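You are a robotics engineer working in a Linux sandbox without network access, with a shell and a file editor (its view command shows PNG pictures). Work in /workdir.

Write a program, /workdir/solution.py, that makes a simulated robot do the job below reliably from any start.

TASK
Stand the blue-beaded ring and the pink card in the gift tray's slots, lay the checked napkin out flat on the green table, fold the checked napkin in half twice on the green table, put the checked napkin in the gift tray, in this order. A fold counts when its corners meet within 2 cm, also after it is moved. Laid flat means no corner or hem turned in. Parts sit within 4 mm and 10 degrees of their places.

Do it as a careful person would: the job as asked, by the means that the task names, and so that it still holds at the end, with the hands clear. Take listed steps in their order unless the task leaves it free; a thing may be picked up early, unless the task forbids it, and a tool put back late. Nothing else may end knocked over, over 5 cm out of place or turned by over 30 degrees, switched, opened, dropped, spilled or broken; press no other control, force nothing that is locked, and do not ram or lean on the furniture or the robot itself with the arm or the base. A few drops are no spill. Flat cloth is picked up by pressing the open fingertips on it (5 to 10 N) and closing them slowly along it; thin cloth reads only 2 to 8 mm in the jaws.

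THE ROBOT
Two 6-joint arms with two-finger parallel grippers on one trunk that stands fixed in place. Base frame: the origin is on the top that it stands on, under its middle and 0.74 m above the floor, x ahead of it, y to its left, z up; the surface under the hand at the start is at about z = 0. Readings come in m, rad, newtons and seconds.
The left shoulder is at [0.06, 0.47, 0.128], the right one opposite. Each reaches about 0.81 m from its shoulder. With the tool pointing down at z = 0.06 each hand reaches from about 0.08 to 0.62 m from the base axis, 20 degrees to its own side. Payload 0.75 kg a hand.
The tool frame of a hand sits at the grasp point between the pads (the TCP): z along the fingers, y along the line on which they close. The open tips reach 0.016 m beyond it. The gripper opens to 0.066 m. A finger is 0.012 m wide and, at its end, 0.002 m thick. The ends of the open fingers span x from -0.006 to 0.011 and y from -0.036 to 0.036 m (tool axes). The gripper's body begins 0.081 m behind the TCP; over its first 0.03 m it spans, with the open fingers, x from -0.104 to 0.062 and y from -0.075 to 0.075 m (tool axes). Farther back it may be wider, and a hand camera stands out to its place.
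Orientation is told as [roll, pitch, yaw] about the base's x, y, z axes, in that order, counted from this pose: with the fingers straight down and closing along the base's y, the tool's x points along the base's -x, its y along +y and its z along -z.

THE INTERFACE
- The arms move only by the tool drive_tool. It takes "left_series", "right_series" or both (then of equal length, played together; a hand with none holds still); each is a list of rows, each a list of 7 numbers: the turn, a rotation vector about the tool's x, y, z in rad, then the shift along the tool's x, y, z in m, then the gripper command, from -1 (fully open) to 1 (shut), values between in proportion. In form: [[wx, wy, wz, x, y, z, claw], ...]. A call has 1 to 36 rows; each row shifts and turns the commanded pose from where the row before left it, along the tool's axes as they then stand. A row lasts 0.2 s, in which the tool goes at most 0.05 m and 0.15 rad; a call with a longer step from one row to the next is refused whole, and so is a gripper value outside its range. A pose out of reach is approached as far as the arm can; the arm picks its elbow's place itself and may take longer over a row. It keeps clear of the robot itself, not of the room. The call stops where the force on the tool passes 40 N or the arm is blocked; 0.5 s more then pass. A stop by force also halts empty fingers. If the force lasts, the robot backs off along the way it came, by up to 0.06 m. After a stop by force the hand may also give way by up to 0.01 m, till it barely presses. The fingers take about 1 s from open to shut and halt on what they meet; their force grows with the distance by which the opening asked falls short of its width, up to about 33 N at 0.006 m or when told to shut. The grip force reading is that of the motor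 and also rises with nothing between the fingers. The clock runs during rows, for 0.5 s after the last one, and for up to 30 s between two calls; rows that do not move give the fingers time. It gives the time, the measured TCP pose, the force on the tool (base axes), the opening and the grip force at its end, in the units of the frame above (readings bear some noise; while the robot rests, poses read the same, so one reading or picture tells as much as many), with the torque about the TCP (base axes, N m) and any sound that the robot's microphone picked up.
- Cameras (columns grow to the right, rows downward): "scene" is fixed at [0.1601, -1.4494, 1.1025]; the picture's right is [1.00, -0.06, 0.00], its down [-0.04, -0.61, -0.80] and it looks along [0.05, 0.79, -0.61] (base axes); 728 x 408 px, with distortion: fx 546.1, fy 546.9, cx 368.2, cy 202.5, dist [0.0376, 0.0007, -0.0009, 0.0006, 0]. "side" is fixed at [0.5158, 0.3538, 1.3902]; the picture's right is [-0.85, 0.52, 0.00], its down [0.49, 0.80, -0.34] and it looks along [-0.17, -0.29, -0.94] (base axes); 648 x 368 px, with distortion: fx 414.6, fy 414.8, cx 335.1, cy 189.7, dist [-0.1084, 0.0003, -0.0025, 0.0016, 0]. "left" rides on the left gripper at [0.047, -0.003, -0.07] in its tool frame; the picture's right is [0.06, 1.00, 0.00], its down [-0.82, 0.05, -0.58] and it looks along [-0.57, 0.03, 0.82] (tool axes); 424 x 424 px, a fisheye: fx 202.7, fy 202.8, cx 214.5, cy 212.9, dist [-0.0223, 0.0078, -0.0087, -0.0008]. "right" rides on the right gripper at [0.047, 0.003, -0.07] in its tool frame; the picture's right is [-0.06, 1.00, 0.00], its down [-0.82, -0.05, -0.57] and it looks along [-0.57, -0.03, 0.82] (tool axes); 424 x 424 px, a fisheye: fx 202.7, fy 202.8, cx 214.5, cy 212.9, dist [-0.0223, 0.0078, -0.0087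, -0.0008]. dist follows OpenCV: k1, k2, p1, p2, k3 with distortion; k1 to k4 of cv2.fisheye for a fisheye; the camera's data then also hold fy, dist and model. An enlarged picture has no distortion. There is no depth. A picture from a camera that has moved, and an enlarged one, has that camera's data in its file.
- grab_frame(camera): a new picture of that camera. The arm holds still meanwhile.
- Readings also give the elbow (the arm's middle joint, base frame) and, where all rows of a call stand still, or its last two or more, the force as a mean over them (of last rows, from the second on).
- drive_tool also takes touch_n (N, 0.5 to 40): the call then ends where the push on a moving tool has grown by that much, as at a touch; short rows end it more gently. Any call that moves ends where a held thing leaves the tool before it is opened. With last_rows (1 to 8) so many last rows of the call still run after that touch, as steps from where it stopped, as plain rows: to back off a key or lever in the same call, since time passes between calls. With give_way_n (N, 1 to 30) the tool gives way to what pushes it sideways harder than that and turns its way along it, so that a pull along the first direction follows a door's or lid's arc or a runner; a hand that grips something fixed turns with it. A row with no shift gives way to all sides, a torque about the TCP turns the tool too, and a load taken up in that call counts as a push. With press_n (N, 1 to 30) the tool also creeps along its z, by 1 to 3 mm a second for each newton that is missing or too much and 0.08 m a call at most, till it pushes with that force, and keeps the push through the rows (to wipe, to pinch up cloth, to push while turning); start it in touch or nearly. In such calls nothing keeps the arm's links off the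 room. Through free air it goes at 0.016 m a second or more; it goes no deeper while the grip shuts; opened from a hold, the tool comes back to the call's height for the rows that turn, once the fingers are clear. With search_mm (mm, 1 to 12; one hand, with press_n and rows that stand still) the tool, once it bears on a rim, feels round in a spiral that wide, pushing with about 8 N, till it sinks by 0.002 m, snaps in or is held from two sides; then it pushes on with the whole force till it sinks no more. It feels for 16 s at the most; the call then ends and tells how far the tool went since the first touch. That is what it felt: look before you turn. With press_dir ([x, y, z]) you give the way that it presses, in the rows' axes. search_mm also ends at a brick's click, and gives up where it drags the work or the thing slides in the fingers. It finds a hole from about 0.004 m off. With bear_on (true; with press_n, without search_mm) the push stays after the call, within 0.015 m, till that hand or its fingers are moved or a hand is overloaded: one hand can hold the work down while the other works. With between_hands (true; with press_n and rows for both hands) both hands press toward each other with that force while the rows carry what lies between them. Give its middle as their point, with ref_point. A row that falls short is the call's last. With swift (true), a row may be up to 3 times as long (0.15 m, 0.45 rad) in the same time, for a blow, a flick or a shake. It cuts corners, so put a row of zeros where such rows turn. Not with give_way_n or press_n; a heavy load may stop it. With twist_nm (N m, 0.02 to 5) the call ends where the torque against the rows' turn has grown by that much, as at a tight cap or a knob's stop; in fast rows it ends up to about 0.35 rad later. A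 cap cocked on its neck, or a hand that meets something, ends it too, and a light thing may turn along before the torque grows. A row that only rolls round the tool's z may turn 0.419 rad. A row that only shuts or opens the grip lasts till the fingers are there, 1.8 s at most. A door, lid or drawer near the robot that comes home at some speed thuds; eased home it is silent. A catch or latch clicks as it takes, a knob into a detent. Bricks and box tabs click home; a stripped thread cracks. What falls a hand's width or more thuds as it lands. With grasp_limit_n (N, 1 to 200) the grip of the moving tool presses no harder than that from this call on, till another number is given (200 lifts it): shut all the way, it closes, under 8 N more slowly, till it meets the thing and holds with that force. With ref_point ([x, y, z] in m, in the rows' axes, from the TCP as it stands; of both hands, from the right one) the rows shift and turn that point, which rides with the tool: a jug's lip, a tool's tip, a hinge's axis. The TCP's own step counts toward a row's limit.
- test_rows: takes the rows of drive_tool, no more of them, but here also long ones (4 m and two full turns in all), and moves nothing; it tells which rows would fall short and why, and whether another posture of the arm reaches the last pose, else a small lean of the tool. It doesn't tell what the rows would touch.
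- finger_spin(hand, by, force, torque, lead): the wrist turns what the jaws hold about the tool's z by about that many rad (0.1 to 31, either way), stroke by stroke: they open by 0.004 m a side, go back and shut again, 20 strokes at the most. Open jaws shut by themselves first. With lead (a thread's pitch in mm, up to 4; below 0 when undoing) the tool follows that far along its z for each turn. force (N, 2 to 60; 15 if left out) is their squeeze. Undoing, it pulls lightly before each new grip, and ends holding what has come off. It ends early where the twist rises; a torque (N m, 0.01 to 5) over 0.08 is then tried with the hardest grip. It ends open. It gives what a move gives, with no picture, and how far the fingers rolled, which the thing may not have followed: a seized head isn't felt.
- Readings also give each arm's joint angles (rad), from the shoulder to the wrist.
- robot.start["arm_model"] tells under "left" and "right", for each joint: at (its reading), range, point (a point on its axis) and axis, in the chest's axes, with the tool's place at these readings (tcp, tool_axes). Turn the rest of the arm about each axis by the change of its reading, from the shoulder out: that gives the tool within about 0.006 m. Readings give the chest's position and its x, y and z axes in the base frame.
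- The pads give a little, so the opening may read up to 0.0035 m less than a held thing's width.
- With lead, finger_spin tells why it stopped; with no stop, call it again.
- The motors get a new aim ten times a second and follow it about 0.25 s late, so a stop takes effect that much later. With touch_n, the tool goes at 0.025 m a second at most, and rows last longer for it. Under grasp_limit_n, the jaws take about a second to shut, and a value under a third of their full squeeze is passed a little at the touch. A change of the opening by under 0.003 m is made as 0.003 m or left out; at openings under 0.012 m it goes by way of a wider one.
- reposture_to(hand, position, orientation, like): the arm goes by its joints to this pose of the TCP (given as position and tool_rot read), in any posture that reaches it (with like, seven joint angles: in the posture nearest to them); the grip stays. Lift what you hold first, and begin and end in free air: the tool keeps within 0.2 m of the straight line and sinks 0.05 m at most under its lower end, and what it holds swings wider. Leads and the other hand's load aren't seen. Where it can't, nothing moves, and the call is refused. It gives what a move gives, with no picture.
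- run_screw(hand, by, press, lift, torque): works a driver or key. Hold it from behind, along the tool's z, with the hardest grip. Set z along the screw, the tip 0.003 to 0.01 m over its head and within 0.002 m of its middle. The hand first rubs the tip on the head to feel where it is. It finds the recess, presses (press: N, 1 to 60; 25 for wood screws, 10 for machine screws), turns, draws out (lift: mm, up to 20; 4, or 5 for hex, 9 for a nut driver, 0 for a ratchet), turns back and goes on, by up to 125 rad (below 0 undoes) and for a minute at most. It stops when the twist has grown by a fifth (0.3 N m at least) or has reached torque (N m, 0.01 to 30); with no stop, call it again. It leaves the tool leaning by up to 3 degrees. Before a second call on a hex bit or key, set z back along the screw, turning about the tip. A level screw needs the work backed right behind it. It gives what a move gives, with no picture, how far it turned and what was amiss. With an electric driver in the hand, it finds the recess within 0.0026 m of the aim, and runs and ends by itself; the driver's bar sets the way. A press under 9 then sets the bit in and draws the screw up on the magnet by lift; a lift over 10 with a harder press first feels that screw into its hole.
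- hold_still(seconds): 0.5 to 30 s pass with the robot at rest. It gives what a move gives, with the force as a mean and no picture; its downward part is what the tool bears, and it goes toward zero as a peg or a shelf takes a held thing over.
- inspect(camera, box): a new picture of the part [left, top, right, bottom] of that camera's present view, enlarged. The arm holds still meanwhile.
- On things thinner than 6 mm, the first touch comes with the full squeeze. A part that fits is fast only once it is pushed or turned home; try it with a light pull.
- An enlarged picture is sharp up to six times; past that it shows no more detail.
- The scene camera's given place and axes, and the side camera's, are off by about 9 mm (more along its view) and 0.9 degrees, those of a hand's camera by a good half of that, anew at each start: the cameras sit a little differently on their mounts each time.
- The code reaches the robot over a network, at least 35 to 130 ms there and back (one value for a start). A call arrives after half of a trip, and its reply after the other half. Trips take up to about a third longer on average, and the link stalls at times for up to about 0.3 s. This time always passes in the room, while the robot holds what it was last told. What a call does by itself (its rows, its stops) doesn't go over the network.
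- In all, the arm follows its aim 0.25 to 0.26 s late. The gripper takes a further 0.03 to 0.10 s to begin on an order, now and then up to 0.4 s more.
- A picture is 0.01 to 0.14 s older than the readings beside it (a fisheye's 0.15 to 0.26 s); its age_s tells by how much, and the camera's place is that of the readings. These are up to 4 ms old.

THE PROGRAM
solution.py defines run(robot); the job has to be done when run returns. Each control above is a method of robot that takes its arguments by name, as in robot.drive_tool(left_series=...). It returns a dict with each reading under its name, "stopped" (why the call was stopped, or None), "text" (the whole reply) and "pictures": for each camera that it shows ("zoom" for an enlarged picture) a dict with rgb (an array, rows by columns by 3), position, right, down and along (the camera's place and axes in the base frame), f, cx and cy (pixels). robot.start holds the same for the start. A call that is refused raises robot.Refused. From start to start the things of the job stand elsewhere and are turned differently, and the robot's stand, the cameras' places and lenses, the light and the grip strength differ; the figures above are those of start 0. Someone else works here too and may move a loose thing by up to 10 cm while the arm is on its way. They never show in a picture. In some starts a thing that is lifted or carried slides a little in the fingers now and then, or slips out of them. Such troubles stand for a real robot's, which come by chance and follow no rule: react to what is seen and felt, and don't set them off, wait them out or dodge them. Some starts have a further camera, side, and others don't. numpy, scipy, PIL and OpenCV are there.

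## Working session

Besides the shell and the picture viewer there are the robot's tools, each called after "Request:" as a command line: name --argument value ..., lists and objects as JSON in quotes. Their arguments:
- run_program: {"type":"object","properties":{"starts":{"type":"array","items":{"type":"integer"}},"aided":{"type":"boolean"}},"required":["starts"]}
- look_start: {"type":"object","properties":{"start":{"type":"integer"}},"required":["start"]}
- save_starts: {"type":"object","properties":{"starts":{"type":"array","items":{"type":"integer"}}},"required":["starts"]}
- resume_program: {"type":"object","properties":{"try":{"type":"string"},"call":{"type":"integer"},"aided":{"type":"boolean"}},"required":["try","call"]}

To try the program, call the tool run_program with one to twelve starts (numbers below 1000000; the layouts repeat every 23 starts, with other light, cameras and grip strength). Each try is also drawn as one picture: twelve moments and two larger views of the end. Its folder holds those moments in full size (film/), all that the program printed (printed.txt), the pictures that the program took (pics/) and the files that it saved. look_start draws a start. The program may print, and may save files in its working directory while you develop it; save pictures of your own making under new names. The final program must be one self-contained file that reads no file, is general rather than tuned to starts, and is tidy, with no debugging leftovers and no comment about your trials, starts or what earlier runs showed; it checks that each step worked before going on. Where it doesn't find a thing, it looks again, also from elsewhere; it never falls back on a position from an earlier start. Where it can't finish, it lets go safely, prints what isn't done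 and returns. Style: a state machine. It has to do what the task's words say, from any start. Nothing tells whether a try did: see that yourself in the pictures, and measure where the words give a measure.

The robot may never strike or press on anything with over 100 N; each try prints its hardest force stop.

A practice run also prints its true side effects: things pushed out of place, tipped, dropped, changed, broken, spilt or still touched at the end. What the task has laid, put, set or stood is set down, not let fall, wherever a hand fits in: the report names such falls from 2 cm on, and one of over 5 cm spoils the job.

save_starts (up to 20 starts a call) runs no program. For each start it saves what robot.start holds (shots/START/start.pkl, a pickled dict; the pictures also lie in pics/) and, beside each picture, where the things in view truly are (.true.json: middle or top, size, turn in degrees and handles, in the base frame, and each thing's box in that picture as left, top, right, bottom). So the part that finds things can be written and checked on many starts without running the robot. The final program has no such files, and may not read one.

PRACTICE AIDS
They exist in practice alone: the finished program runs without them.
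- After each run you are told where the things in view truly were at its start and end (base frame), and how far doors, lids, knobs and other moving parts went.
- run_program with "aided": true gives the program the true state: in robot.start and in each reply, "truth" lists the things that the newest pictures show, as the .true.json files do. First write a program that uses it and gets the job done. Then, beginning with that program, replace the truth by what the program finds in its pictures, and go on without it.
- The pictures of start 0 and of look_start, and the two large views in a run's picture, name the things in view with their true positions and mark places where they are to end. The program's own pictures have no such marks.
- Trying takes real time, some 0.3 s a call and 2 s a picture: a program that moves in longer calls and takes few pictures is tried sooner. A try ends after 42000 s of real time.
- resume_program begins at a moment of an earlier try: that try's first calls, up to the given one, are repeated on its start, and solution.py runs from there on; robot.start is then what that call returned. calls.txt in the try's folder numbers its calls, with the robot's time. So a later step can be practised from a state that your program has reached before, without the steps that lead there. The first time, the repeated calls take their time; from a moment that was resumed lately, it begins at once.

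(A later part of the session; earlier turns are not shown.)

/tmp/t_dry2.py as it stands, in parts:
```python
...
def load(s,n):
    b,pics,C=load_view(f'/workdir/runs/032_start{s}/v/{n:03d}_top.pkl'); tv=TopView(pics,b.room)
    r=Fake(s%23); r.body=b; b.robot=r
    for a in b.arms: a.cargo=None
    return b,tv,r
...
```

```bash
cd /workdir && cat dev/job.py dev/exp.py dev/lab.py
```

```text
"""dev wrapper: the job with logging against the truth"""
from aided import *
import i_job
from i_job import *
NAMES={'cornered ring':'blue-beaded ring','ring':'blue-beaded ring','fallen ring':'blue-beaded ring','card':'pink card','stand':'card stand','block':'ring block','full stand':'card stand'}
def tr(d,n):
    t=d.truth.get(NAMES[n]); return '%s %s y%.0f t%.0f'%(n,(np.array(t['centre'])*1e3).round().astype(int),t['yaw'],t['tilt']) if t else ''
def ntr(d):
    t=d.truth.get('checked napkin')
    if not t or 'own_corners' not in t: return None,''
    C=np.array(t['own_corners']); D=norm(C[:,None]-C)*1e3
    s='open %.2f top %.0f'%(t['lies_open'],t['top_z']*1e3)
    if D.max()<60: s+=' worst %.0f '%D.max()+' '.join(str((c*1e3).round().astype(int)) for c in C[np.argsort(-C[:,2])])
    elif np.sort(D,1)[:,1].max()<50: s+=' pairs %.0f %.0f '%(np.sort(D,1)[:,1].min(),np.sort(D,1)[:,1].max())+' '.join(str((c*1e3).round().astype(int)) for c in C[np.lexsort((-C[:,2],C[:,1]>C[:,1].mean()))])
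    return C,s
def hook(d,job,verbose=1):
    b=job.body; cur=['ring']; store=[]; os.makedirs('v',exist_ok=True); last={}
    def dump(name,obj):
        b.robot=None; pickle.dump(obj,open(name,'wb')); b.robot=d
    def peek():
        if d.truth: d.inspect(camera='right',box=[150,150,270,270])
    import g_cloth
    if not hasattr(g_cloth,'ov0'): g_cloth.ov0=g_cloth.overview
    def ov(body,c):
        last['pics']=g_cloth.ov0(body,c); return last['pics']
    g_cloth.overview=ov
    def log(tag,*a):
        if tag=='state':
            print(f'{d.n} t{d.t:.0f} == {a[0]}')
            if a[0]!='inspect_napkin': dump(f'c{d.n:03d}.pkl',(d.n,d.start,d.truth,job,a[0]))
        elif tag=='trouble':
            import traceback; print('   at','<'.join(f'{f.name}:{f.lineno}' for f in traceback.extract_tb(a[0].__traceback__)[:0:-1]))
        elif tag=='fit':
            p,name,f,q,f0=a; cv2.imwrite(f'v/{d.n:03d}_{name.replace(" ","")}_{p.arm.name}.png',fitpic(p)[...,::-1])
            if name in NAMES: cur[0]=name
            dump(f'v/{d.n:03d}_fit.pkl',(b,name,p.arm.name,p.data,p.q,p.width,f0,f,dict(d.truth)))
            print(f' {d.n} fit {p.arm.name[0]} {name} {told(f,f0)} q{q:.2f}', '|',tr(d,cur[0]))
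        elif tag=='gripped': print(f' {d.n} gripped {a[0].gap} lean {np.degrees(np.arccos(min(1,-a[0].pose.R[2,2]))):.0f}')
        elif tag in('at','down'): print(f' {d.n} {tag}',told(a[1]))
        elif tag=='slot': peek(); print(f' {d.n} {a[1]}',told(a[2]),a[0].force.round(),'|',tr(d,cur[0]))
        elif tag=='any ring': print(f' {d.n} any ring',told(a[0]),round(a[1],2),'|',tr(d,'ring'))
        elif tag=='napkin':
            tv=a[0]; C,s=ntr(d); q,_,dev,cuts=tv.quad(); last['tv']=tv; last['C']=C; last['f']=f'v/{d.n:03d}_top.png'
            print(f' {d.n} NAP area {tv.area:.4f} dev {dev*1e3:.0f} sides',(norm(np.roll(q,-1,0)-q)*1e3).round().astype(int),'folds',a[1],'|',s,'cuts',(cuts*1e3).round().astype(int))
            cv2.imwrite(last['f'],draw(tv,C)); dump(f'v/{d.n:03d}_top.pkl',(b,[(p.arm.name,p.data,p.q,p.width) for p in last['pics']],C))
        elif tag in('hem','trail'):
            pts=[g.p for g in a[0].grips] if tag=='hem' else [p.p for p in a[0].values()]
            print(f' {d.n} {tag}','%.2f%s'%(a[0].merit,'L' if a[0].lengthwise else '') if tag=='hem' else [x.name for x in a[0]],*[(p[:2]*1e3).round().astype(int) for p in pts])
            cv2.imwrite(last['f'],draw(last['tv'],last['C'],pts))
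        elif tag=='press': last['press']=[((x.pose.p-P.p)*1e3).round(1).tolist() for x,P in a[0].items()]
        elif tag=='shut': last['shut']=[x.gap for x in a[0]]
        elif tag=='lifted': print(f' {d.n} pinch',last['press'],last.get('shut'),[x.gap for x in a[0]])
        elif tag in('cloth','slid'):
            if d.truth:
                if tag=='cloth' and a[0] in('ridge',): keep(d,a[0],b.zoom(b.left,at_height(b.right.pose.p+0.05*Y,0.01),0.045))
                else: film(d,a[0] if a else tag,('scene',),at_height(np.mean([x.pose.p for x in b.arms if x.pose.p[2]<0.15],0),0.02),0.16)
                C=ntr(d)[0]; print(f' {d.n}',tag,*a,*['%s %.4f'%((x.pose.p*1e3).round().astype(int),x.gap) for x in b.arms if x.pose.p[2]<0.15],'|',*[(c*1e3).round().astype(int) for c in C])
        elif tag=='taut': print(f' {d.n} span {a[0]:.3f} -> {a[1]:.3f}',[x.gap for x in b.arms])
        elif tag=='laid':
            if job.folds>0: peek(); print(f' {d.n} laid',ntr(d)[1])
        elif tag in('calibrated','tray'): print(' ',tag,*a)
    HOOK[0]=log
def report(d): print('END',int(d.t),'calls',d.n,*[tr(d,n) for n in('ring','card','stand','block')],ntr(d)[1])
def whole(robot):
    d=begin(robot); job=Job(d); d.body=job.body; hook(d,job); job.run(); report(d)
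def go_on(robot,path,state=None):
    d=begin(robot); d.n,d.start,T,job,st=pickle.load(open(path,'rb')); d.truth={**T,**d.truth}; d.body=job.body; job.body.robot=d
    hook(d,job); return d,job,state or st
"""dev: capped runs with the truth deciding what is flat or folded"""
from job import *
import g_cloth, f_map
TCAP=[760]
def true_folds(d):
    t=d.truth['checked napkin']; C=np.array(t['own_corners']); D=np.sort(norm(C[:,None]-C),1)
    if D.max()<0.0205: return 2
    if D[:,1].max()<0.02 and D[:,2].min()>0.3: return 1
    if D[:,1].min()>0.329 and t['lies_open']>=0.96: return 0
    return None
def sides(d):
    t=d.truth['checked napkin']; C=np.array(t['own_corners']); c=C.mean(0); o=np.argsort(np.arctan2(*(C-c)[:,1::-1].T))
    return ' '.join('%d:%s'%(i,(C[i]*1e3).round().astype(int)) for i in o)
def gated(d,job,cap,gate=True,films=True):
    own=g_cloth.folds_of; log0=HOOK[0]
    def log(tag,*a):
        if tag=='napkin':
            log0(tag,a[0],(own(a[0].quad()),true_folds(d)))
            if d.truth['checked napkin']['lies_open']>0.8: print('     ',sides(d))
            return
        if tag=='state' and d.t>TCAP[0]: i_job.STATES.update({k:State(0,None) for k in('flatten','ring','card')})
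        if tag=='centre': print(f' {d.n} centre',*[np.round(x,4) if not isinstance(x,Arm) else '' for x in a]); return
        if tag=='taut':
            log0(tag,*a)
            if films: film(d,'taut',('scene',),[0.42,0,0.2],0.27); print('     hang',sides(d))
            return
        if tag=='laid':
            if films: film(d,'laid',('scene',),[0.38,0,0.03],0.24); print(f' {d.n} laid',ntr(d)[1],sides(d))
            return
        log0(tag,*a)
    HOOK[0]=log
    if gate: i_job.folds_of=lambda quad: true_folds(d)
    i_job.STATES['inspect_napkin']=State(job.visits['inspect_napkin']+cap,'inspect_napkin')
    i_job.STATES['flatten']=State(job.visits['flatten']+cap-1,'inspect_napkin')
def batch(variants,cap):
    def go(robot):
        v=variants[startno()]; V.update(v); d=begin(robot); print('variant',v)
        job=Job(d); d.body=job.body; hook(d,job); gated(d,job,cap,gate=False)
        finish=job.finish; job.finish=lambda:None; job.__dict__.pop('finish'); Job.finish,fin=(lambda s:None),Job.finish
        job.run()
        if job.visits['inspect_napkin']==0:
            print('RIGID FAILED',job.done); job.recover(Trouble('x'),False); job.room.boxes.pop('napkin',None); job.run('inspect_napkin')
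        fin(job); report(d)
    return guarded(go)
"""dev: single cloth experiments from resumed moments"""
from exp import *
def old(robot,path):
    d,b,q=resume(robot,path)
    for a in b.arms: a.cargo=None; a.berth=0.008
    b.room.shoulders=[a.shoulder for a in b.arms]; b.room.frames={}; b.room.homes={}
    b.room.boxes['bed']=b.room.boxes.pop('gift tray')
    return d,b,q
def corners(d,cam='scene'):
    r=d.inspect(camera=cam,box=[200,60,520,340]) if cam=='scene' else d.inspect(camera=cam,box=[150,150,270,270])
    return np.array(d.truth['checked napkin']['own_corners'])
def mm(p): return str((np.asarray(p)*1e3).round().astype(int))
def lens(d,pairs):
    C=corners(d); return ' '.join('%.0f(z%.0f)'%(1e3*norm((C[i]-C[j])[:2]),1e3*max(C[i,2],C[j,2])) for i,j in pairs)
def down(b,poses,bite,force):
    b.travel({a:a.solve(hovering(a,poses[a],0.05)) if a in poses else a.parked for a in b.arms},widths=dict.fromkeys(poses,bite))
    b.move({a:shifted(p,0.01*Z) for a,p in poses.items()},step=0.025,rest=1,skip=['bed'])
    b.move(poses,step=0.008,rest=1,free=False,skip=['bed']); b.bear_down(list(poses),force)
def rise(b,arms,by,step=0.004):
    for a in arms: a.push=np.zeros(3)
    b.move({a:shifted(a.aim,by*Z) for a in arms},step=step,free=False,skip=['bed'])
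def two_layers(d,b,arm,x,y,across,bite,force,pairs,pace=0.006,shut=0.0,restore=True):
    pose=pinch_choices(b,arm,Grip(np.array([x,y,0]),across),[0])[0].pose
    s='x%.3f y%.3f bite %.3f F %d shut %.4f: '%(x,y,bite,force,shut)+lens(d,pairs)
    down(b,{arm:pose},bite,force); s+=' at '+mm(arm.pose.p)+' f%.0f'%arm.force[2]
    b.grip({arm:shut},pace=pace); s+=' | shut %.4f '%arm.gap+lens(d,pairs)
    rise(b,[arm],0.018); s+=' | %.4f'%arm.gap; rise(b,[arm],0.045,0.02); s+=' up %.4f '%arm.gap+lens(d,pairs)
    print(s)
    if restore:
        b.move({arm:shifted(pose,0.002*Z)},step=0.015,rest=1,free=False); b.bear_down([arm],5); b.grip({arm:OPEN},pace=0.01); rise(b,[arm],0.04,0.02)
def shot(d,tag,pic): keep(d,tag,pic)
def runno():
    import re; return int(re.search(r'runs/(\d+)_',os.getcwd()).group(1))
def close_look(d,b,arm,c,out,tag,r=0.05):
    eye=b.ranked(arm,[Pose(at_height(c+0.0*out,0.05),attitude(y,l)) for y in np.arange(-3,3,0.4) for l in(0,0.3,0.6)])[0]
    b.travel(b.alone(arm,eye.q),widths={arm:OPEN}); keep(d,tag,b.zoom(arm,c-0.02*out,r))
def slide(b,arm,by,step=0.008): b.move({arm:shifted(arm.aim,by)},step=step,free=False,skip=['bed'])
_old=old
def old(robot,path):
    d,b,q=_old(robot,path)
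    if type(robot).__name__=='Fake': robot.body=b; sys.stdout=sys.__stdout__
    return d,b,q
def runno():
    import re; return int(os.environ.get('RUN') or re.search(r'runs/(\d+)_',os.getcwd()).group(1))
def lean_of(pose): return np.arctan2(pose.R[:,2]@heading(yaw_of(pose.R)),-pose.R[2,2])
def shove(b,grips,goal,turn,force=4):
    mid=np.mean([g.p for g in grips.values()],0); best=[]
    for _,ch in compatible(b,{a:pinch_choices(b,a,g,[0])[:10] for a,g in grips.items()})[:12]:
        ends={a:level_choices(b,a,at_height(goal+rot(turn*Z)@(grips[a].p-mid),TOUCH),[yaw_of(c.pose.R)+turn],[0.0]) for a,c in ch.items()}
        for _,e in compatible(b,ends)[:2]:
            paths={a:[Pose(at_height(mid+t*(goal-mid)+rot(t*turn*Z)@(grips[a].p-mid),TOUCH),attitude(yaw_of(c.pose.R)+t*turn,lean_of(c.pose)*(1-t)+t*lean_of(e[a].pose))) for t in np.linspace(0,1,7)[1:]] for a,c in ch.items()}
            try: b.plan(paths,{a:c.q for a,c in ch.items()})
            except NoWay: continue
            down(b,{a:c.pose for a,c in ch.items()},0.048,force)
            dz={a:a.aim.p[2]-TOUCH for a in ch}
            b.follow({a:[shifted(p,dz[a]*Z) for p in P] for a,P in paths.items()},step=0.012,free=False); return
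    raise NoWay('shove')
def old_job(robot,path,folds,facing):
    d,b,q=old(robot,path); job=Job.__new__(Job); job.__dict__.update(body=b,room=b.room,left=b.left,right=b.right,visits=Counter(),done=3,unsure=set(),napkin=BENCH,top=None,folds=folds,facing=facing,used=[],tugs=0)
    job.note_tray(np.array([0.33,-0.33,0.0])); hook(d,job)
    if type(robot).__name__=='Fake': fake_tops(job)
    return d,b,job
class FakeTop(TopView):
    def __init__(s,c,yaw,size): s.c=rectangle(c,yaw,size,0.002); s.middle=s.c.mean(0); s.outline=s.c; s.area=np.prod(size)
    def quad(s): return Quad(s.c,norm(np.roll(s.c,-1,0)-s.c),0.002,np.zeros(4))
def fake_tops(job):
    HOOK[0]=lambda tag,*a: print(tag,*[x for x in a if isinstance(x,(str,Exception))]) if tag in('state','trouble') else None
    def see(b,near):
        if job.visits['stow_napkin']: return FakeTop(job.room.boxes['bed'].centre,0,(0.17,0.17))
        return FakeTop(near,bearing(job.facing),(0.17 if job.folds else 0.34,0.34 if job.folds<2 else 0.17))
    i_job.see_napkin=see; i_job.find_tray=lambda b,t:t
```

```bash
cd /workdir && for s in 48 51 52 46 47; do echo "=== $s"; awk '/== card/{p=1} p{print}' runs/062_start$s/out.txt | cut -c1-210 | head -26; done
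```

```text
=== 48
64 t96 == card
 66 fit l full stand [ 4.7 -3.8  1. ] [-0.  0.  3.] q1.00 | full stand [300 450  13] y-67 t0
 68 fit l full stand [-0.3 -0.1 -0.1] [-0.   0.   0.1] q1.00 | full stand [300 450  13] y-67 t0
 69 at [-1.   0.9 -0.5] [-0.1  0.   0. ]
 70 gripped 0.0298 lean 4
 71 fit l full stand [-0.1 -0.9 -0.9] [-0.   0.   0.1] q0.84 | full stand [300 450  13] y-67 t0
   !! 72 ['stopped in row 6 (left hand): the held thing left the tool; the commanded pose is now the measured one']
card: stopped in row 6 (left hand): the held thing left the tool; the commanded pose is now the measured one
   at play:110<run:129<carry:279<bring:322<card:120
75 t112 == card
 82 fit l card [1.1 0.3 3.1] [-0.   0.   2.8] q0.57 | card [298 450  38] y-67 t0
 84 fit l full stand [-0.1 -0.7  0.9] [-0.   0.  -0.2] q1.00 | full stand [299 451  13] y-67 t0
 86 fit l full stand [-0.  -0.3 -0.3] [-0.   0.   0.2] q1.00 | full stand [299 451  13] y-67 t0
 87 at [-0.5  0.4 -0.8] [-0.  -0.1 -0.2]
 88 gripped 0.03 lean 4
 89 fit l full stand [-1.1  0.8 -1.1] [-0.  0. -0.] q0.69 | full stand [299 451  13] y-67 t0
 91 fit l full stand [-0.7  0.2 -3.5] [0.1 0.7 0.3] q0.78 | full stand [262  -9  20] y-90 t0
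 94 down [260.3 -10.1  -0. ] [ 0.1 -0.2 90.4]
96 t147 == card
 98 fit r card [ 1.3 -0.7 -0.3] [-0. -0. -0.] q1.00 | card [259  -9  38] y-90 t4
 100 fit r card [-1.3  0.1  0.1] [-0. -0.  0.] q1.00 | card [259  -9  38] y-90 t4
 101 at [-0.6  0.3 -1.1] [-0.  -0.1 -0.3]
 102 gripped 0.0002 lean 4
 103 fit r card [ 0.1  0.4 -0.7] [ 0.  -0.  -0.1] q1.00 | card [260  -9  38] y-89 t0
 105 fit r slot [ 1.  -0.8 -0.7] [ 0.  -0.  -0.1] q1.00 | card [ 456 -389   70] y-90 t1
 109 hover [16.   0.4 31.8] [0.2 7.  0.5] [2. 0. 1.] | card [ 454 -409   64] y-90 t7
=== 51
71 t118 == card
 73 fit l full stand [1.4 5.1 2.7] [-0.   0.   5.6] q1.00 | full stand [171 267  13] y-89 t0
 75 fit l full stand [ 0.2  0.  -0.3] [0. 0. 0.] q1.00 | full stand [171 267  13] y-89 t0
 76 at [ 0.5  1.9 -0.6] [0.1 0.1 0.2]
 77 gripped 0.0301 lean 0
 78 fit l full stand [-0.4 -2.1 -0.4] [ 0.  0. -0.] q0.57 | full stand [173 267  13] y-89 t0
 80 fit l full stand [-0.3 -0.2 -0.3] [-0.1  0.8  0.1] q0.56 | full stand [258  -7  19] y-90 t1
 83 down [258.2  -9.8   0.2] [-0.3 -0.  90.1]
85 t143 == card
 87 fit r card [-3.2  0.5  0.3] [ 0.  -0.  -0.1] q0.96 | card [261 -10  38] y-90 t4
 89 fit r card [-0.3  0.  -0.3] [ 0.  -0.  -0.1] q0.94 | card [261 -10  38] y-90 t4
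 90 at [-0.3 -0.8 -0.8] [-0.1 -0.1  0.3]
 91 gripped 0.0003 lean 4
 92 fit r card [-0.  -0.2 -0.5] [ 0. -0. -0.] q1.00 | card [259 -10  38] y-90 t0
 94 fit r slot [-0.1  0.8 -0.4] [ 0.  -0.  -0.1] q0.96 | card [ 452 -391   69] y-90 t0
 97 hover [15.9 -1.  33.4] [-0.2  6.8 -0.2] [2. 1. 3.] | card [ 452 -410   62] y-90 t7
 99 slid [38.2 -1.1 21.5] [-0.2  6.9 -0.2] [-9. -7.  4.] | card [ 452 -388   51] y-90 t12
 103 home [44.1 -2.1 25.5] [-1.4 -0.6  0.2] [-6.  2. 24.] | card [ 453 -387   50] y-90 t12
card: the card did not go home in its slot
   at slot_in:476<card:118
104 t174 == card
  tray [ 0.3252 -0.3319 -0.026 ] 0.5546875
 110 fit r slot [-1.8 -1.1 -0.2] [0.  0.  0.7] q1.00 | card [ 449 -386   71] y89 t12
 113 hover [15.7 -0.9 32.6] [ 0.   7.  -0.3] [4. 0. 4.] | card [ 451 -409   62] y89 t5
 115 slid [39.3 -0.2 21.3] [-0.3  7.2 -0. ] [-6. -3.  3.] | card [ 450 -386   51] y90 t11
 119 home [44.2 -1.9 24.5] [-1.2 -0.8  0.4] [-2.  3. 24.] | card [ 451 -386   50] y90 t12
=== 52
88 t140 == card
 95 fit l card [ 3.  -0.4  4.3] [-0.   0.   2.5] q0.54 | card [236 428  38] y-68 t2
 97 fit l full stand [-3.1 -1.4  0.8] [-0.   0.  -0.1] q1.00 | full stand [237 429  13] y-68 t0
 99 fit l full stand [-0.3 -0.3 -0.4] [-0.   0.   0.1] q1.00 | full stand [237 429  13] y-68 t0
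 100 at [-0.  -0.   0.3] [ 0.2  0.  -0. ]
 101 gripped 0.03 lean 17
 102 fit l full stand [-0.5  1.1 -1.4] [-0.   0.   0.2] q0.84 | full stand [235 428  13] y-68 t0
 104 fit l full stand [-0.1 -1.6 -0.1] [-0.3  0.7  0.2] q0.71 | full stand [256 -12  26] y179 t0
 107 down [256.6 -10.6  -0.8] [-0.1 -0.2  0.4]
109 t179 == card
 111 fit r card [-2.6 -0.  -0.4] [-0.  -0.  -0.6] q1.00 | card [255 -11  38] y180 t0
 113 fit r card [-0.2 -0.4 -0.2] [ 0. -0.  0.] q1.00 | card [255 -11  38] y180 t0
 114 at [ 0.3  0.6 -0.4] [ 0.1 -0.3 -0.3]
 115 gripped 0.0003 lean 4
 116 fit r card [ 0.   0.2 -0.6] [ 0.  -0.   0.2] q1.00 | card [255 -10  38] y180 t0
 118 fit r slot [-0.6 -1.  -1. ] [-0.  0. -0.] q1.00 | card [ 454 -391   67] y90 t2
 122 hover [12.6 -2.4 33.5] [-0.5  7.2 -0.7] [ 5. -4. 11.] | card [ 455 -414   61] y89 t1
 124 slid [34.8 -4.4 32.9] [-1.8  7.5 -0.3] [ -8. -10.  18.] | card [ 456 -391   61] y90 t2
 128 home [42.4 -5.6 35.2] [-2.7 -0.7  0.5] [-1. -2. 34.] | card [ 458 -389   61] y90 t1
card: the card did not go home in its slot
   at slot_in:476<card:118
129 t212 == card
  tray [ 0.3299 -0.3298  0.005 ] 0.6640625
 135 fit r slot [-1.6 -0.9 -0.3] [ 0.  0. -0.] q0.95 | card [ 451 -387   62] y90 t2
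 139 hover [15.4  0.  35.4] [-0.1  7.   0.4] [-9. -2.  8.] | card [ 453 -411   56] y90 t10
 141 slid [31.9 -5.7 30.7] [-1.5  7.6 -0.2] [ -9. -10.  20.] | card [ 458 -396   54] y90 t18
=== 46
60 t104 == card
 67 fit l card [ 0.2 -3.  -1.1] [-0.   0.  -1.5] q0.85 | card [259 402  38] y-91 t2
 69 fit l full stand [-1.1  1.1  3. ] [-0.   0.  -0.1] q1.00 | full stand [260 402  13] y-91 t0
 71 fit l full stand [-0.  -0.1 -0.4] [-0.  0.  0.] q1.00 | full stand [260 402  13] y-91 t0
 72 at [1.5 0.3 0.4] [-0.1 -0.1  0.1]
 73 gripped 0.0303 lean 0
 74 fit l full stand [ 1.5 -0.1 -0.4] [ 0.   0.  -0.1] q0.75 | full stand [262 402  13] y-91 t0
 77 fit l full stand [-0.1 -0.1 -0.2] [0.2 0.6 0.1] q0.65 | full stand [254  -8  23] y-90 t0
 79 down [257.7  -9.    0.7] [-0.   0.1 90.3]
81 t145 == card
 83 fit r card [-2.4  0.1  1.3] [-0.  -0.  -0.3] q1.00 | card [254  -7  38] y-90 t4
 85 fit r card [-0.3 -1.  -0.2] [-0. -0.  0.] q0.98 | card [254  -7  38] y-90 t4
 86 at [-2.2  0.2 -2.8] [-0.1 -0.2 -0.1]
 87 gripped 0.0003 lean 4
 88 fit r card [-0.1 -2.  -0.9] [ 0.  -0.   0.3] q1.00 | card [254  -7  38] y-89 t0
 90 fit r slot [0.2 0.5 0. ] [ 0. -0.  0.] q1.00 | card [ 451 -439   67] y-90 t1
 94 hover [16.   0.9 32.8] [0.3 7.1 0.3] [-7. -1. -1.] | card [ 453 -459   63] y-90 t7
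 96 slid [39.1  0.  21.4] [0.1 6.8 0. ] [-8. -3.  3.] | card [ 454 -436   52] y-90 t10
 100 home [43.7 -0.8 23.4] [-0.8 -0.5  0.5] [-5.  5. 22.] | card [ 454 -436   50] y-90 t12
card: the card did not go home in its slot
   at slot_in:476<card:118
101 t178 == card
  tray [ 0.336  -0.3835 -0.0175] 0.578125
 107 fit r slot [-0.   1.5 -0.2] [-0.   0.   0.3] q1.00 | card [ 458 -434   66] y89 t7
 111 hover [20.8 -0.8 32.6] [-0.1  6.5  0.4] [ 5.  6. 10.] | card [ 454 -459   54] y90 t18
 113 slid [21.6 -2.7 29. ] [-1.3  8.3 -0.7] [ -3. -11.  24.] | card [ 454 -457   54] y90 t18
=== 47
115 t180 == card
 122 fit l card [-1.7 -1.5  5.2] [0.  0.  0.6] q0.65 | card [280 431  38] y-94 t2
 124 fit l full stand [0.2 0.1 3.3] [ 0.   0.  -0.1] q1.00 | full stand [281 431  13] y-94 t0
 126 fit l full stand [-0.2 -0.2 -0.3] [0. 0. 0.] q1.00 | full stand [281 431  13] y-94 t0
 127 at [-0.4 -0.4 -0.6] [-0.   0.3 -0.1]
 128 gripped 0.0297 lean 5
 129 fit l full stand [-0.2  0.4 -0.7] [ 0.   0.  -0.1] q0.82 | full stand [281 431  13] y-94 t0
 131 fit l full stand [ 19.7  -1.9 -16.3] [-0.2 -0.8  0.3] q1.00 | full stand [265  11  13] y-90 t0
 133 down [261.1   9.6  -2. ] [ 0.4  0.2 89.9]
135 t216 == card
 137 fit r card [-1.7 -0.7  1.3] [-0.  -0.   0.2] q0.98 | card [266  11  38] y-90 t4
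 139 fit r card [-0.5  0.1 -0.1] [ 0. -0. -0.] q0.95 | card [266  11  38] y-90 t4
 140 at [-0.6  0.6 -0.7] [ 0.2 -0.1 -0.1]
 141 gripped 0.0003 lean 0
 142 fit r card [-0.4  1.5 -0.2] [ 0.  0. -0.] q1.00 | card [263  11  38] y-90 t0
 144 fit r slot [-0.6  1.4  0. ] [0.  0.  0.1] q1.00 | card [ 456 -384   75] y-90 t0
 148 hover [16.7 -0.6 32.4] [-0.1  6.7 -0. ] [-6. -2.  0.] | card [ 455 -404   67] y-90 t7
 150 slid [40.2 -1.8 21.4] [-0.2  6.9 -0.2] [-6. -5.  3.] | card [ 456 -381   56] y-90 t7
 155 home [41.2 -0.6 14.1] [-0.4 -0.2  0.6] [2. 1. 2.] | card [ 455 -384   43] y-89 t1
157 t253 == check_card
 159 fit r card [3.  3.2 1.7] [ 2.4 -0.1  0.5] q1.00 | card [ 455 -384   43] y-89 t0
159 t256 == stand_back
 161 fit l stand [ 3.4  1.8 -0.8] [-0.   0.  -0.1] q1.00 | stand [263  11  13] y-90 t0
 163 fit l stand [ 0.1 -0.   0.1] [0.  0.  0.1] q1.00 | stand [263  11  13] y-90 t0
 164 at [-0.7  2.1  0.4] [ 0.1  0.3 -0.1]
 165 gripped 0.0302 lean 5
```

```bash
cd /workdir && grep -n -A8 "109 hover" runs/062_start48/out.txt | cut -c1-200; for r in 057 058 059 060 061 062; do for f in runs/${r}_start*/out.txt; do echo "== $f"; awk '/== card/{p=1} p{print}' $f | grep -E "fit r slot|hover|slid \[|home|fit r card|gripped 0.000" | head -9 | tail -7| cut -c1-150 | grep -E "gripped|hover|slid|home" ; done; done 2>/dev/null | head -150
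```

```text
53: 109 hover [16.   0.4 31.8] [0.2 7.  0.5] [2. 0. 1.] | card [ 454 -409   64] y-90 t7
54- 111 slid [38.9 -0.3 20.7] [-0.2  7.2 -0.5] [-8. -5.  5.] | card [ 454 -386   53] y-91 t8
55- 115 home [44.8 -0.9 22.1] [-0.7 -0.5  0.1] [-0.  5. 25.] | card [ 455 -384   50] y-90 t12
56-card: the card did not go home in its slot
57-   at slot_in:476<card:118
58-116 t177 == card
59-  tray [ 0.3325 -0.3279 -0.0068] 0.71875
60- 123 fit r slot [-2.5  1.4 -1. ] [ 0.  -0.   0.1] q1.00 | card [ 453 -385   72] y-90 t13
61- 127 hover [18.2 -0.1 33.8] [-0.2  6.6  0.1] [ 5.  0. -2.] | card [ 453 -407   62] y-90 t20
== runs/057_start6/out.txt
== runs/058_start6/out.txt
== runs/059_start6/out.txt
== runs/060_start6/out.txt
== runs/061_start6/out.txt
== runs/062_start46/out.txt
 87 gripped 0.0003 lean 4
 94 hover [16.   0.9 32.8] [0.3 7.1 0.3] [-7. -1. -1.] | card [ 453 -459   63] y-90 t7
 96 slid [39.1  0.  21.4] [0.1 6.8 0. ] [-8. -3.  3.] | card [ 454 -436   52] y-90 t10
 100 home [43.7 -0.8 23.4] [-0.8 -0.5  0.5] [-5.  5. 22.] | card [ 454 -436   50] y-90 t12
card: the card did not go home in its slot
== runs/062_start47/out.txt
 141 gripped 0.0003 lean 0
 148 hover [16.7 -0.6 32.4] [-0.1  6.7 -0. ] [-6. -2.  0.] | card [ 455 -404   67] y-90 t7
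 150 slid [40.2 -1.8 21.4] [-0.2  6.9 -0.2] [-6. -5.  3.] | card [ 456 -381   56] y-90 t7
 155 home [41.2 -0.6 14.1] [-0.4 -0.2  0.6] [2. 1. 2.] | card [ 455 -384   43] y-89 t1
== runs/062_start48/out.txt
 102 gripped 0.0002 lean 4
 109 hover [16.   0.4 31.8] [0.2 7.  0.5] [2. 0. 1.] | card [ 454 -409   64] y-90 t7
 111 slid [38.9 -0.3 20.7] [-0.2  7.2 -0.5] [-8. -5.  5.] | card [ 454 -386   53] y-91 t8
 115 home [44.8 -0.9 22.1] [-0.7 -0.5  0.1] [-0.  5. 25.] | card [ 455 -384   50] y-90 t12
card: the card did not go home in its slot
== runs/062_start49/out.txt
 86 gripped 0.0003 lean 4
 92 hover [15.6 -0.5 32.4] [-0.1  6.9  0. ] [1. 0. 4.] | card [ 453 -410   69] y-90 t7
 94 slid [38.5  0.6 19.1] [ 0.2  7.3 -0.1] [-7. -3.  2.] | card [ 452 -387   55] y-90 t7
 99 home [39.5  1.2 11.7] [ 0.1 -0.   0.4] [2. 1. 4.] | card [ 452 -390   44] y-90 t0
== runs/062_start50/out.txt
 91 gripped 0.0005 lean 4
 97 hover [15.8 -0.6 33.1] [-0.1  7.  -0. ] [ 1. -1.  2.] | card [ 454 -458   69] y89 t7
 99 slid [37.4  0.4 19.7] [0.1 7.2 0.1] [ 0. -2.  4.] | card [ 454 -437   55] y90 t7
 105 home [38.4  1.5 12. ] [ 0.1 -0.1  0.6] [ 2.  0. 13.] | card [ 453 -440   43] y90 t1
== runs/062_start51/out.txt
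 91 gripped 0.0003 lean 4
 97 hover [15.9 -1.  33.4] [-0.2  6.8 -0.2] [2. 1. 3.] | card [ 452 -410   62] y-90 t7
 99 slid [38.2 -1.1 21.5] [-0.2  6.9 -0.2] [-9. -7.  4.] | card [ 452 -388   51] y-90 t12
 103 home [44.1 -2.1 25.5] [-1.4 -0.6  0.2] [-6.  2. 24.] | card [ 453 -387   50] y-90 t12
card: the card did not go home in its slot
== runs/062_start52/out.txt
 115 gripped 0.0003 lean 4
 122 hover [12.6 -2.4 33.5] [-0.5  7.2 -0.7] [ 5. -4. 11.] | card [ 455 -414   61] y89 t1
 124 slid [34.8 -4.4 32.9] [-1.8  7.5 -0.3] [ -8. -10.  18.] | card [ 456 -391   61] y90 t2
 128 home [42.4 -5.6 35.2] [-2.7 -0.7  0.5] [-1. -2. 34.] | card [ 458 -389   61] y90 t1
card: the card did not go home in its slot
== runs/062_start53/out.txt
 86 gripped 0.0003 lean 4
 92 hover [16.   0.2 32.7] [0.1 7.  0.2] [ 2. -1.  3.] | card [ 454 -410   68] y90 t7
 94 slid [40.1  0.6 19.8] [ 0.   7.  -0.3] [-7. -4.  1.] | card [ 453 -386   55] y90 t7
 99 home [40.7  0.5 12.5] [ 0.1 -0.2  0.2] [1. 3. 8.] | card [ 453 -390   43] y90 t0
== runs/062_start54/out.txt
 89 gripped 0.0003 lean 4
 95 hover [16.6  0.1 33.9] [-0.1  6.7 -0.1] [-0.  1.  3.] | card [ 452 -408   70] y-90 t7
 97 slid [39.5 -0.4 19.2] [0.  7.4 0. ] [-8. -5.  1.] | card [ 453 -384   56] y-90 t7
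 102 home [39.6  0.4 11.2] [ 0.  -0.1  0.3] [4. 2. 3.] | card [ 452 -389   43] y-90 t0
== runs/062_start55/out.txt
 130 gripped 0.0002 lean 4
 137 hover [16.6 -0.3 32.7] [-0.1  6.9  0.2] [-7. -2. -1.] | card [ 454 -408   62] y-90 t7
 139 slid [39.5 -0.5 21.7] [-0.1  6.9 -0.2] [-8. -5.  1.] | card [ 454 -386   51] y-91 t9
 143 home [40.1 -1.2 17.2] [-0.3  0.   0.3] [ 3.  1. 16.] | card [ 455 -388   43] y-90 t0
== runs/062_start56/out.txt
 89 gripped 0.0002 lean 4
 96 hover [15.5  0.2 31.7] [0.  6.9 0. ] [-3.  0. -0.] | card [ 451 -410   62] y90 t6
 98 slid [38.2 -0.  21.8] [ 0.1  6.8 -0.2] [-6. -4.  1.] | card [ 451 -387   52] y90 t8
 102 home [39.4 -1.  17.8] [-0.4 -0.5  0. ] [-4.  2. 10.] | card [ 453 -390   43] y90 t0
== runs/062_start57/out.txt
 130 gripped 0.0002 lean 4
 136 hover [16.7 -0.5 32.7] [-0.1  6.8 -0.4] [ 1. -0.  3.] | card [ 450 -409   69] y-91 t7
 138 slid [38.2 -0.5 20.4] [0.1 7.1 0.1] [-6. -4.  1.] | card [ 450 -387   57] y-90 t7
 145 home [38.5  0.7 10.7] [-0.4 -0.   0.5] [-0.  2. 10.] | card [ 449 -391   43] y-90 t0
```

```bash
cd /workdir && for s in 47 49 50 53 54 55 56 57; do echo "== $s"; grep -B3 -A9 "== first_fold" runs/062_start$s/out.txt | grep -E "NAP|pinch|laid" | cut -c1-230; done; grep -n "TRAY_PARTS\|SLOTTED\|CARD_SIZE\|CARD_FOOT" src/[cdf]*.py | head; python - <<'E'
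import pickle
s=pickle.load(open('shots/0/start.pkl','rb'))
print(s['arm_model']['left']['range'])
E
```

```text
== 47
 377 NAP area 0.1165 dev 4 sides [344 339 340 340] folds (0, 0) | open 0.97 top 19 cuts [5 7 7 1]
 384 pinch [[-1.1, 1.0, -1.5], [0.4, -0.4, 0.2]] [0.0031, 0.002] [0.002, 0.002]
 388 laid open 0.48 top 21 pairs 3 20 [ 388 -163   21] [ 386 -165    1] [395 173   1] [393 171   1] 0:[ 386 -165    1] 1:[ 388 -163   21] 2:[395 173   1] 3:[393 171   1]
 396 NAP area 0.0600 dev 3 sides [173 343 173 350] folds (1, None) | open 0.50 top 21 pairs 2 20 [ 359 -176   21] [ 358 -179    1] [395 158   1] [393 157   1] cuts [9 9 7 1]
== 49
 227 NAP area 0.1172 dev 3 sides [346 345 338 339] folds (0, 0) | open 0.99 top 10 cuts [4 1 5 4]
 234 pinch [[-1.4, 0.8, -1.3], [0.2, -1.1, -1.8]] [0.0021, 0.0018] [0.0018, 0.0018]
 238 laid open 0.50 top 21 pairs 9 14 [ 387 -165   11] [ 379 -171    1] [385 175   1] [377 170   1] 0:[ 379 -171    1] 1:[ 387 -165   11] 2:[385 175   1] 3:[377 170   1]
 246 NAP area 0.0598 dev 3 sides [345 173 343 173] folds (1, 1) | open 0.52 top 17 pairs 9 12 [ 385 -165    9] [ 379 -171    1] [385 174   1] [377 169   1] cuts [3 1 7 4]
== 50
== 53
 230 NAP area 0.1183 dev 3 sides [343 344 340 346] folds (0, 0) | open 1.00 top 11 cuts [2 2 3 4]
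 237 pinch [[-0.2, 0.1, -0.9], [0.2, -0.6, -2.2]] [0.0036, 0.003] [0.002, 0.002]
 241 laid open 0.48 top 25 pairs 11 23 [ 388 -175    1] [ 365 -177    1] [392 166  11] [390 170   1] 3:[ 365 -177    1] 2:[ 388 -175    1] 1:[392 166  11] 0:[390 170   1]
 249 NAP area 0.0602 dev 4 sides [174 346 176 341] folds (1, 1) | open 0.51 top 16 pairs 12 12 [ 374 -182    1] [ 363 -178    1] [391 164  12] [390 169   1] cuts [3 4 8 3]
 372 NAP area 0.1170 dev 3 sides [337 343 346 342] folds (0, None) | open 0.99 top 9 cuts [7 5 4 4]
 379 pinch [[0.8, 0.6, -0.8], [-0.3, -0.5, -1.9]] [0.0083, 0.0036] [0.002, 0.002]
 383 laid open 0.47 top 29 pairs 7 21 [ 385 -176    1] [ 364 -179    1] [394 162   4] [388 161   1] 1:[ 364 -179    1] 0:[ 385 -176    1] 3:[394 162   4] 2:[388 161   1]
 391 NAP area 0.0592 dev 6 sides [168 342 178 343] folds (1, None) | open 0.50 top 35 pairs 7 22 [ 352 -188    1] [ 330 -189    1] [396 148   4] [390 147   1] cuts [8 4 4 6]
== 54
 229 NAP area 0.1188 dev 4 sides [342 339 347 348] folds (0, 0) | open 0.99 top 10 cuts [6 8 2 5]
 236 pinch [[0.1, 0.3, -2.0], [-1.0, 1.1, -3.1]] [0.0035, 0.0028] [0.0021, 0.0018]
 240 laid open 0.48 top 22 pairs 6 9 [ 379 -169    2] [ 381 -175    1] [393 169   1] [384 171   1] 1:[ 379 -169    2] 2:[ 381 -175    1] 0:[393 169   1] 3:[384 171   1]
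 248 NAP area 0.0608 dev 2 sides [346 173 348 176] folds (1, 1) | open 0.50 top 14 pairs 6 8 [ 379 -169    2] [ 382 -174    1] [392 170   1] [384 171   1] cuts [ 2  2 10  4]
== 55
 255 NAP area 0.1167 dev 4 sides [344 343 337 341] folds (0, 0) | open 0.99 top 8 cuts [6 2 5 6]
 262 pinch [[-0.2, 2.4, -1.2], [0.3, -0.7, -1.0]] [0.0051, 0.0053] [0.0021, 0.0021]
 266 laid open 0.49 top 24 pairs 7 10 [ 390 -175    3] [ 384 -178    1] [392 163   1] [383 159   1] 0:[ 384 -178    1] 1:[ 390 -175    3] 2:[392 163   1] 3:[383 159   1]
 274 NAP area 0.0595 dev 4 sides [346 173 340 174] folds (1, 1) | open 0.49 top 18 pairs 7 8 [ 390 -175    3] [ 384 -178    1] [390 164   1] [384 159   1] cuts [3 4 7 6]
 406 NAP area 0.1172 dev 3 sides [346 346 335 341] folds (0, 0) | open 0.98 top 10 cuts [6 3 5 5]
 413 pinch [[-0.3, -0.2, -1.3], [1.0, -0.7, -1.0]] [0.006, 0.0051] [0.0018, 0.0018]
 417 laid open 0.48 top 19 pairs 19 29 [ 388 -151   12] [ 385 -178    1] [379 165   8] [370 182   8] 0:[ 385 -178    1] 3:[ 388 -151   12] 1:[379 165   8] 2:[370 182   8]
 425 NAP area 0.0593 dev 7 sides [343 176 363 163] folds (None, None) | open 0.51 top 19 pairs 20 31 [ 389 -138   14] [ 390 -166    1] [336 191   9] [347 174   8] cuts [11  3 12 13]
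 448 NAP area 0.1173 dev 3 sides [337 346 341 345] folds (0, 0) | open 0.98 top 11 cuts [7 4 3 5]
 455 pinch [[0.3, 0.2, -1.2], [-0.4, 0.4, -0.7]] [0.0051, 0.0021] [0.0021, 0.0021]
 459 laid open 0.49 top 19 pairs 24 29 [ 393 -157   12] [ 383 -176    2] [387 163   8] [370 186   1] 0:[ 383 -176    2] 3:[ 393 -157   12] 1:[387 163   8] 2:[370 186   1]
 467 NAP area 0.0603 dev 3 sides [346 173 359 170] folds (1, None) | open 0.52 top 14 pairs 24 30 [ 395 -144   12] [ 389 -165    2] [363 173   7] [342 194   3] cuts [ 4  5  8 20]
== 56
 231 NAP area 0.1166 dev 4 sides [341 339 342 341] folds (0, 0) | open 0.99 top 9 cuts [5 5 4 0]
 237 pinch [[-0.1, 1.3, -2.1], [0.8, -0.2, -1.0]] [0.0061, 0.0059] [0.0021, 0.0019]
 241 laid open 0.47 top 24 pairs 4 13 [ 371 -178    1] [ 358 -175    1] [386 165   1] [390 163   1] 1:[ 358 -175    1] 0:[ 371 -178    1] 3:[390 163   1] 2:[386 165   1]
 249 NAP area 0.0599 dev 2 sides [174 344 174 342] folds (1, 1) | open 0.50 top 17 pairs 4 8 [ 364 -182    1] [ 358 -176    1] [387 164   1] [390 161   1] cuts [2 6 6 5]
 362 NAP area 0.1174 dev 4 sides [342 334 345 347] folds (0, 0) | open 0.99 top 10 cuts [2 7 0 3]
 369 pinch [[-1.1, 0.0, -2.4], [-0.5, 0.6, -1.0]] [0.0063, 0.005] [0.0021, 0.0019]
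 373 laid open 0.49 top 23 pairs 9 12 [ 373 -183    1] [ 379 -176    1] [391 161   8] [382 165   1] 0:[ 373 -183    1] 3:[ 379 -176    1] 2:[391 161   8] 1:[382 165   1]
 381 NAP area 0.0600 dev 3 sides [172 346 175 345] folds (1, 1) | open 0.51 top 15 pairs 10 11 [ 373 -183    1] [ 380 -176    1] [389 160   9] [382 163   1] cuts [ 5 10  4  3]
== 57
 288 NAP area 0.1163 dev 4 sides [345 336 341 341] folds (0, 0) | open 0.97 top 17 cuts [2 7 7 1]
 295 pinch [[-0.9, 0.2, -1.1], [-0.3, -0.7, -0.7]] [0.0037, 0.0032] [0.0018, 0.0018]
 299 laid open 0.47 top 23 pairs 10 18 [ 365 -177    6] [ 383 -177    3] [392 164  10] [390 168   1] 1:[ 365 -177    6] 2:[ 383 -177    3] 3:[392 164  10] 0:[390 168   1]
 307 NAP area 0.0597 dev 4 sides [174 345 172 342] folds (1, 1) | open 0.50 top 16 pairs 10 13 [ 369 -183    5] [ 360 -180    4] [391 158  11] [390 166   1] cuts [2 4 8 2]
 425 NAP area 0.1169 dev 3 sides [345 341 336 343] folds (0, 0) | open 0.98 top 9 cuts [3 1 3 2]
 432 pinch [[-1.0, 0.1, -1.1], [-0.1, 0.4, -0.6]] [0.0021, 0.0051] [0.0018, 0.0018]
 436 laid open 0.48 top 21 pairs 8 26 [ 386 -177    2] [ 380 -152    2] [397 170   7] [392 169   1] 1:[ 380 -152    2] 0:[ 386 -177    2] 2:[397 170   7] 3:[392 169   1]
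 444 NAP area 0.0595 dev 4 sides [173 346 174 339] folds (1, None) | open 0.50 top 17 pairs 6 26 [ 370 -181    3] [ 365 -156    2] [398 166   6] [395 165   1] cuts [ 8 10  5  2]
src/f_things.py:11:CARD_SIZE = (0.078, 0.060)
src/f_things.py:12:CARD_FOOT, CARD_TOP = 0.008, 0.068                          # heights of its edges in the stand
src/f_things.py:236:    half, top = CARD_SIZE[0] / 2 * X, CARD_SIZE[1] * Z
src/f_things.py:286:TRAY_PARTS = {"bed": Box(-0.025 * X, 0.0, (0.24, 0.24), 0.005),
src/f_things.py:291:SLOTTED = {"ring": Box(0.1223 * X + 0.06 * Y, -np.pi / 2, (0.099, 0.037), 0.0305),
src/f_things.py:303:    return box_edges(SLOTTED[name], lambda picture: -tint(picture), inside, lambda picture: picture.light > 0, False)
[[-3.05433, 3.05433], [-1.81514, 1.22173], [0.0, 0.0], [0.03491, 3.10669], [-3.05433, 3.05433], [-1.8326, 2.19911], [-3.05433, 3.05433]]
```

```bash
cd /workdir && sed -n '/ 406 NAP/,/ 425 NAP/p' runs/062_start55/out.txt | cut -c1-220; ls runs/062_start55/v | awk '$0>="400" && $0<"470"' | tr '\n' ' '; cat mont.py; cat dev/harness.py
```

```text
 406 NAP area 0.1172 dev 3 sides [346 346 335 341] folds (0, 0) | open 0.98 top 10 cuts [6 3 5 5]
      0:[ 175 -170    1] 3:[ 518 -158    8] 2:[512 173   8] 1:[171 167   1]
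406 t723 == first_fold
 413 pinch [[-0.3, -0.2, -1.3], [1.0, -0.7, -1.0]] [0.006, 0.0051] [0.0018, 0.0018]
 414 span 0.315 -> 0.317 [0.0018, 0.0018]
     hang 0:[ 363 -177   48] 3:[ 386 -152   53] 2:[369 181  72] 1:[359 159  50]
 417 laid open 0.48 top 19 pairs 19 29 [ 388 -151   12] [ 385 -178    1] [379 165   8] [370 182   8] 0:[ 385 -178    1] 3:[ 388 -151   12] 1:[379 165   8] 2:[370 182   8]
 420 cloth opened [226 155   8] 0.0297 [ 226 -155    9] 0.0301 | [ 385 -178    1] [378 165   8] [369 182   8] [ 388 -151   12]
422 t750 == inspect_napkin
 425 NAP area 0.0593 dev 7 sides [343 176 363 163] folds (None, None) | open 0.51 top 19 pairs 20 31 [ 389 -138   14] [ 390 -166    1] [336 191   9] [347 174   8] cuts [11  3 12 13]
401_opened_scene.png 406_top.pkl 406_top.png 415_taut_scene.png 417_laid_scene.png 420_opened_scene.png 425_top.pkl 425_top.png 435_taut_scene.png 438_laid_scene.png 443_opened_scene.png 448_top.pkl 448_top.png 457_taut_scene.png 459_laid_scene.png 462_opened_scene.png 467_top.pkl 467_top.png import sys,glob
from PIL import Image, ImageDraw
def mont(files,out,cols=3,h=424,label=True):
    ims=[Image.open(f).convert('RGB') for f in files]
    ims=[i.resize((int(i.width*h/i.height),h),Image.LANCZOS) for i in ims]
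    rows=[list(zip(ims,files))[i:i+cols] for i in range(0,len(ims),cols)]
    W=max(sum(i.width for i,_ in r) for r in rows)
    M=Image.new('RGB',(W,h*len(rows)))
    d=ImageDraw.Draw(M)
    for k,r in enumerate(rows):
        x=0
        for i,f in r:
            M.paste(i,(x,k*h))
            if label: d.text((x+3,k*h+3),f.split('/')[-1][:-4],fill=(255,255,0))
            x+=i.width
    M.save(out)
if __name__=='__main__':
    import os; os.system("rm -f /workdir/pics/m.png")
    mont([f for f in sys.argv[3:] if os.path.exists(f)],'/workdir/pics/m.png',int(sys.argv[1]),int(sys.argv[2]))
import sys,os,time,pickle,glob
sys.path.insert(0,'/workdir/src')
import numpy as np
np.set_printoptions(precision=4,suppress=True,linewidth=200)
class Dev:
    """logs calls; keeps the newest truth"""
    def __init__(s,robot,base=0):
        s._r=robot; s.start=robot.start; s.Refused=robot.Refused; s.n=base; s.truth={}; s.body=None; s.moves=[]; s.t=robot.start.get('t',0); s.t0=time.time()
        s._truth(robot.start)
    def _truth(s,r):
        for t in r.get('truth') or []: s.truth[t['name']+('_top' if 'top' in t else '')]=t
    def __getattr__(s,name):
        f=getattr(s._r,name)
        def call(**k):
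            r=f(**k); s.n+=1; s._truth(r); s.t=r.get('t',s.t)
            if 'text' in r and name not in('grab_frame','inspect'):
                std=('t','position','tool_rot','force','moment','grip_width','gripper_force','joint angles','elbow','chest position','chest axes','mean force','stops so far','hardest press of base, trunk or arm so far')
                ex=[l for l in r['text'].split('\n') if l and l.split(':')[0].replace('left_','').replace('right_','') not in std and 'joints allow' not in l]
                if ex: print('   !!',s.n,ex)
            return r
        return call
    def save(s,name,obj):
        b=s.body; b.robot=None
        pickle.dump((s.n,s.start,s.truth,b,obj),open(name+'.pkl','wb')); b.robot=s
        print('CHECKPOINT',name,'call',s.n,'t',s.t,'real',round(time.time()-s.t0))
def begin(robot):
    sys.stdout=open('out.txt','w',buffering=1)
    return Dev(robot)
def resume(robot,path):
    d=begin(robot); d.n,d.start,T,d.body,obj=pickle.load(open(path,'rb')); d.truth={**T,**d.truth}; d.body.robot=d
    return d,d.body,obj
def film(d,tag,cams=('side','scene'),at=None,half=0.25):
    import cv2
    from cam import Cam
    for c in cams:
        if c not in d.start['pictures']: continue
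        C=Cam(d.start['pictures'][c]); at=np.array([0.35,0.05,0.1] if at is None else at); u=C.proj(at); h=C.f[0]*half/np.linalg.norm(at-C.p); H,W=C.rgb.shape[:2]
        box=[int(max(0,u[0]-h*1.2)),int(max(0,u[1]-h)),int(min(W,u[0]+h*1.2)),int(min(H,u[1]+h))]
        im=d.inspect(camera=c,box=box)['pictures']['zoom']['rgb']
        os.makedirs('v',exist_ok=True); cv2.imwrite(f'v/{d.n:03d}_{tag}_{c}.png',im[...,::-1])
def keep(d,tag,pic):
    import cv2
    os.makedirs('v',exist_ok=True); cv2.imwrite(f'v/{d.n:03d}_{tag}_{pic.arm.name}.png',pic.data['rgb'][...,::-1])
```

```bash
cd /workdir && V=runs/062_start55/v; python mont.py 3 480 $V/406_top.png $V/415_taut_scene.png $V/417_laid_scene.png $V/420_opened_scene.png $V/425_top.png $V/467_top.png
```

```text
(no output)
```

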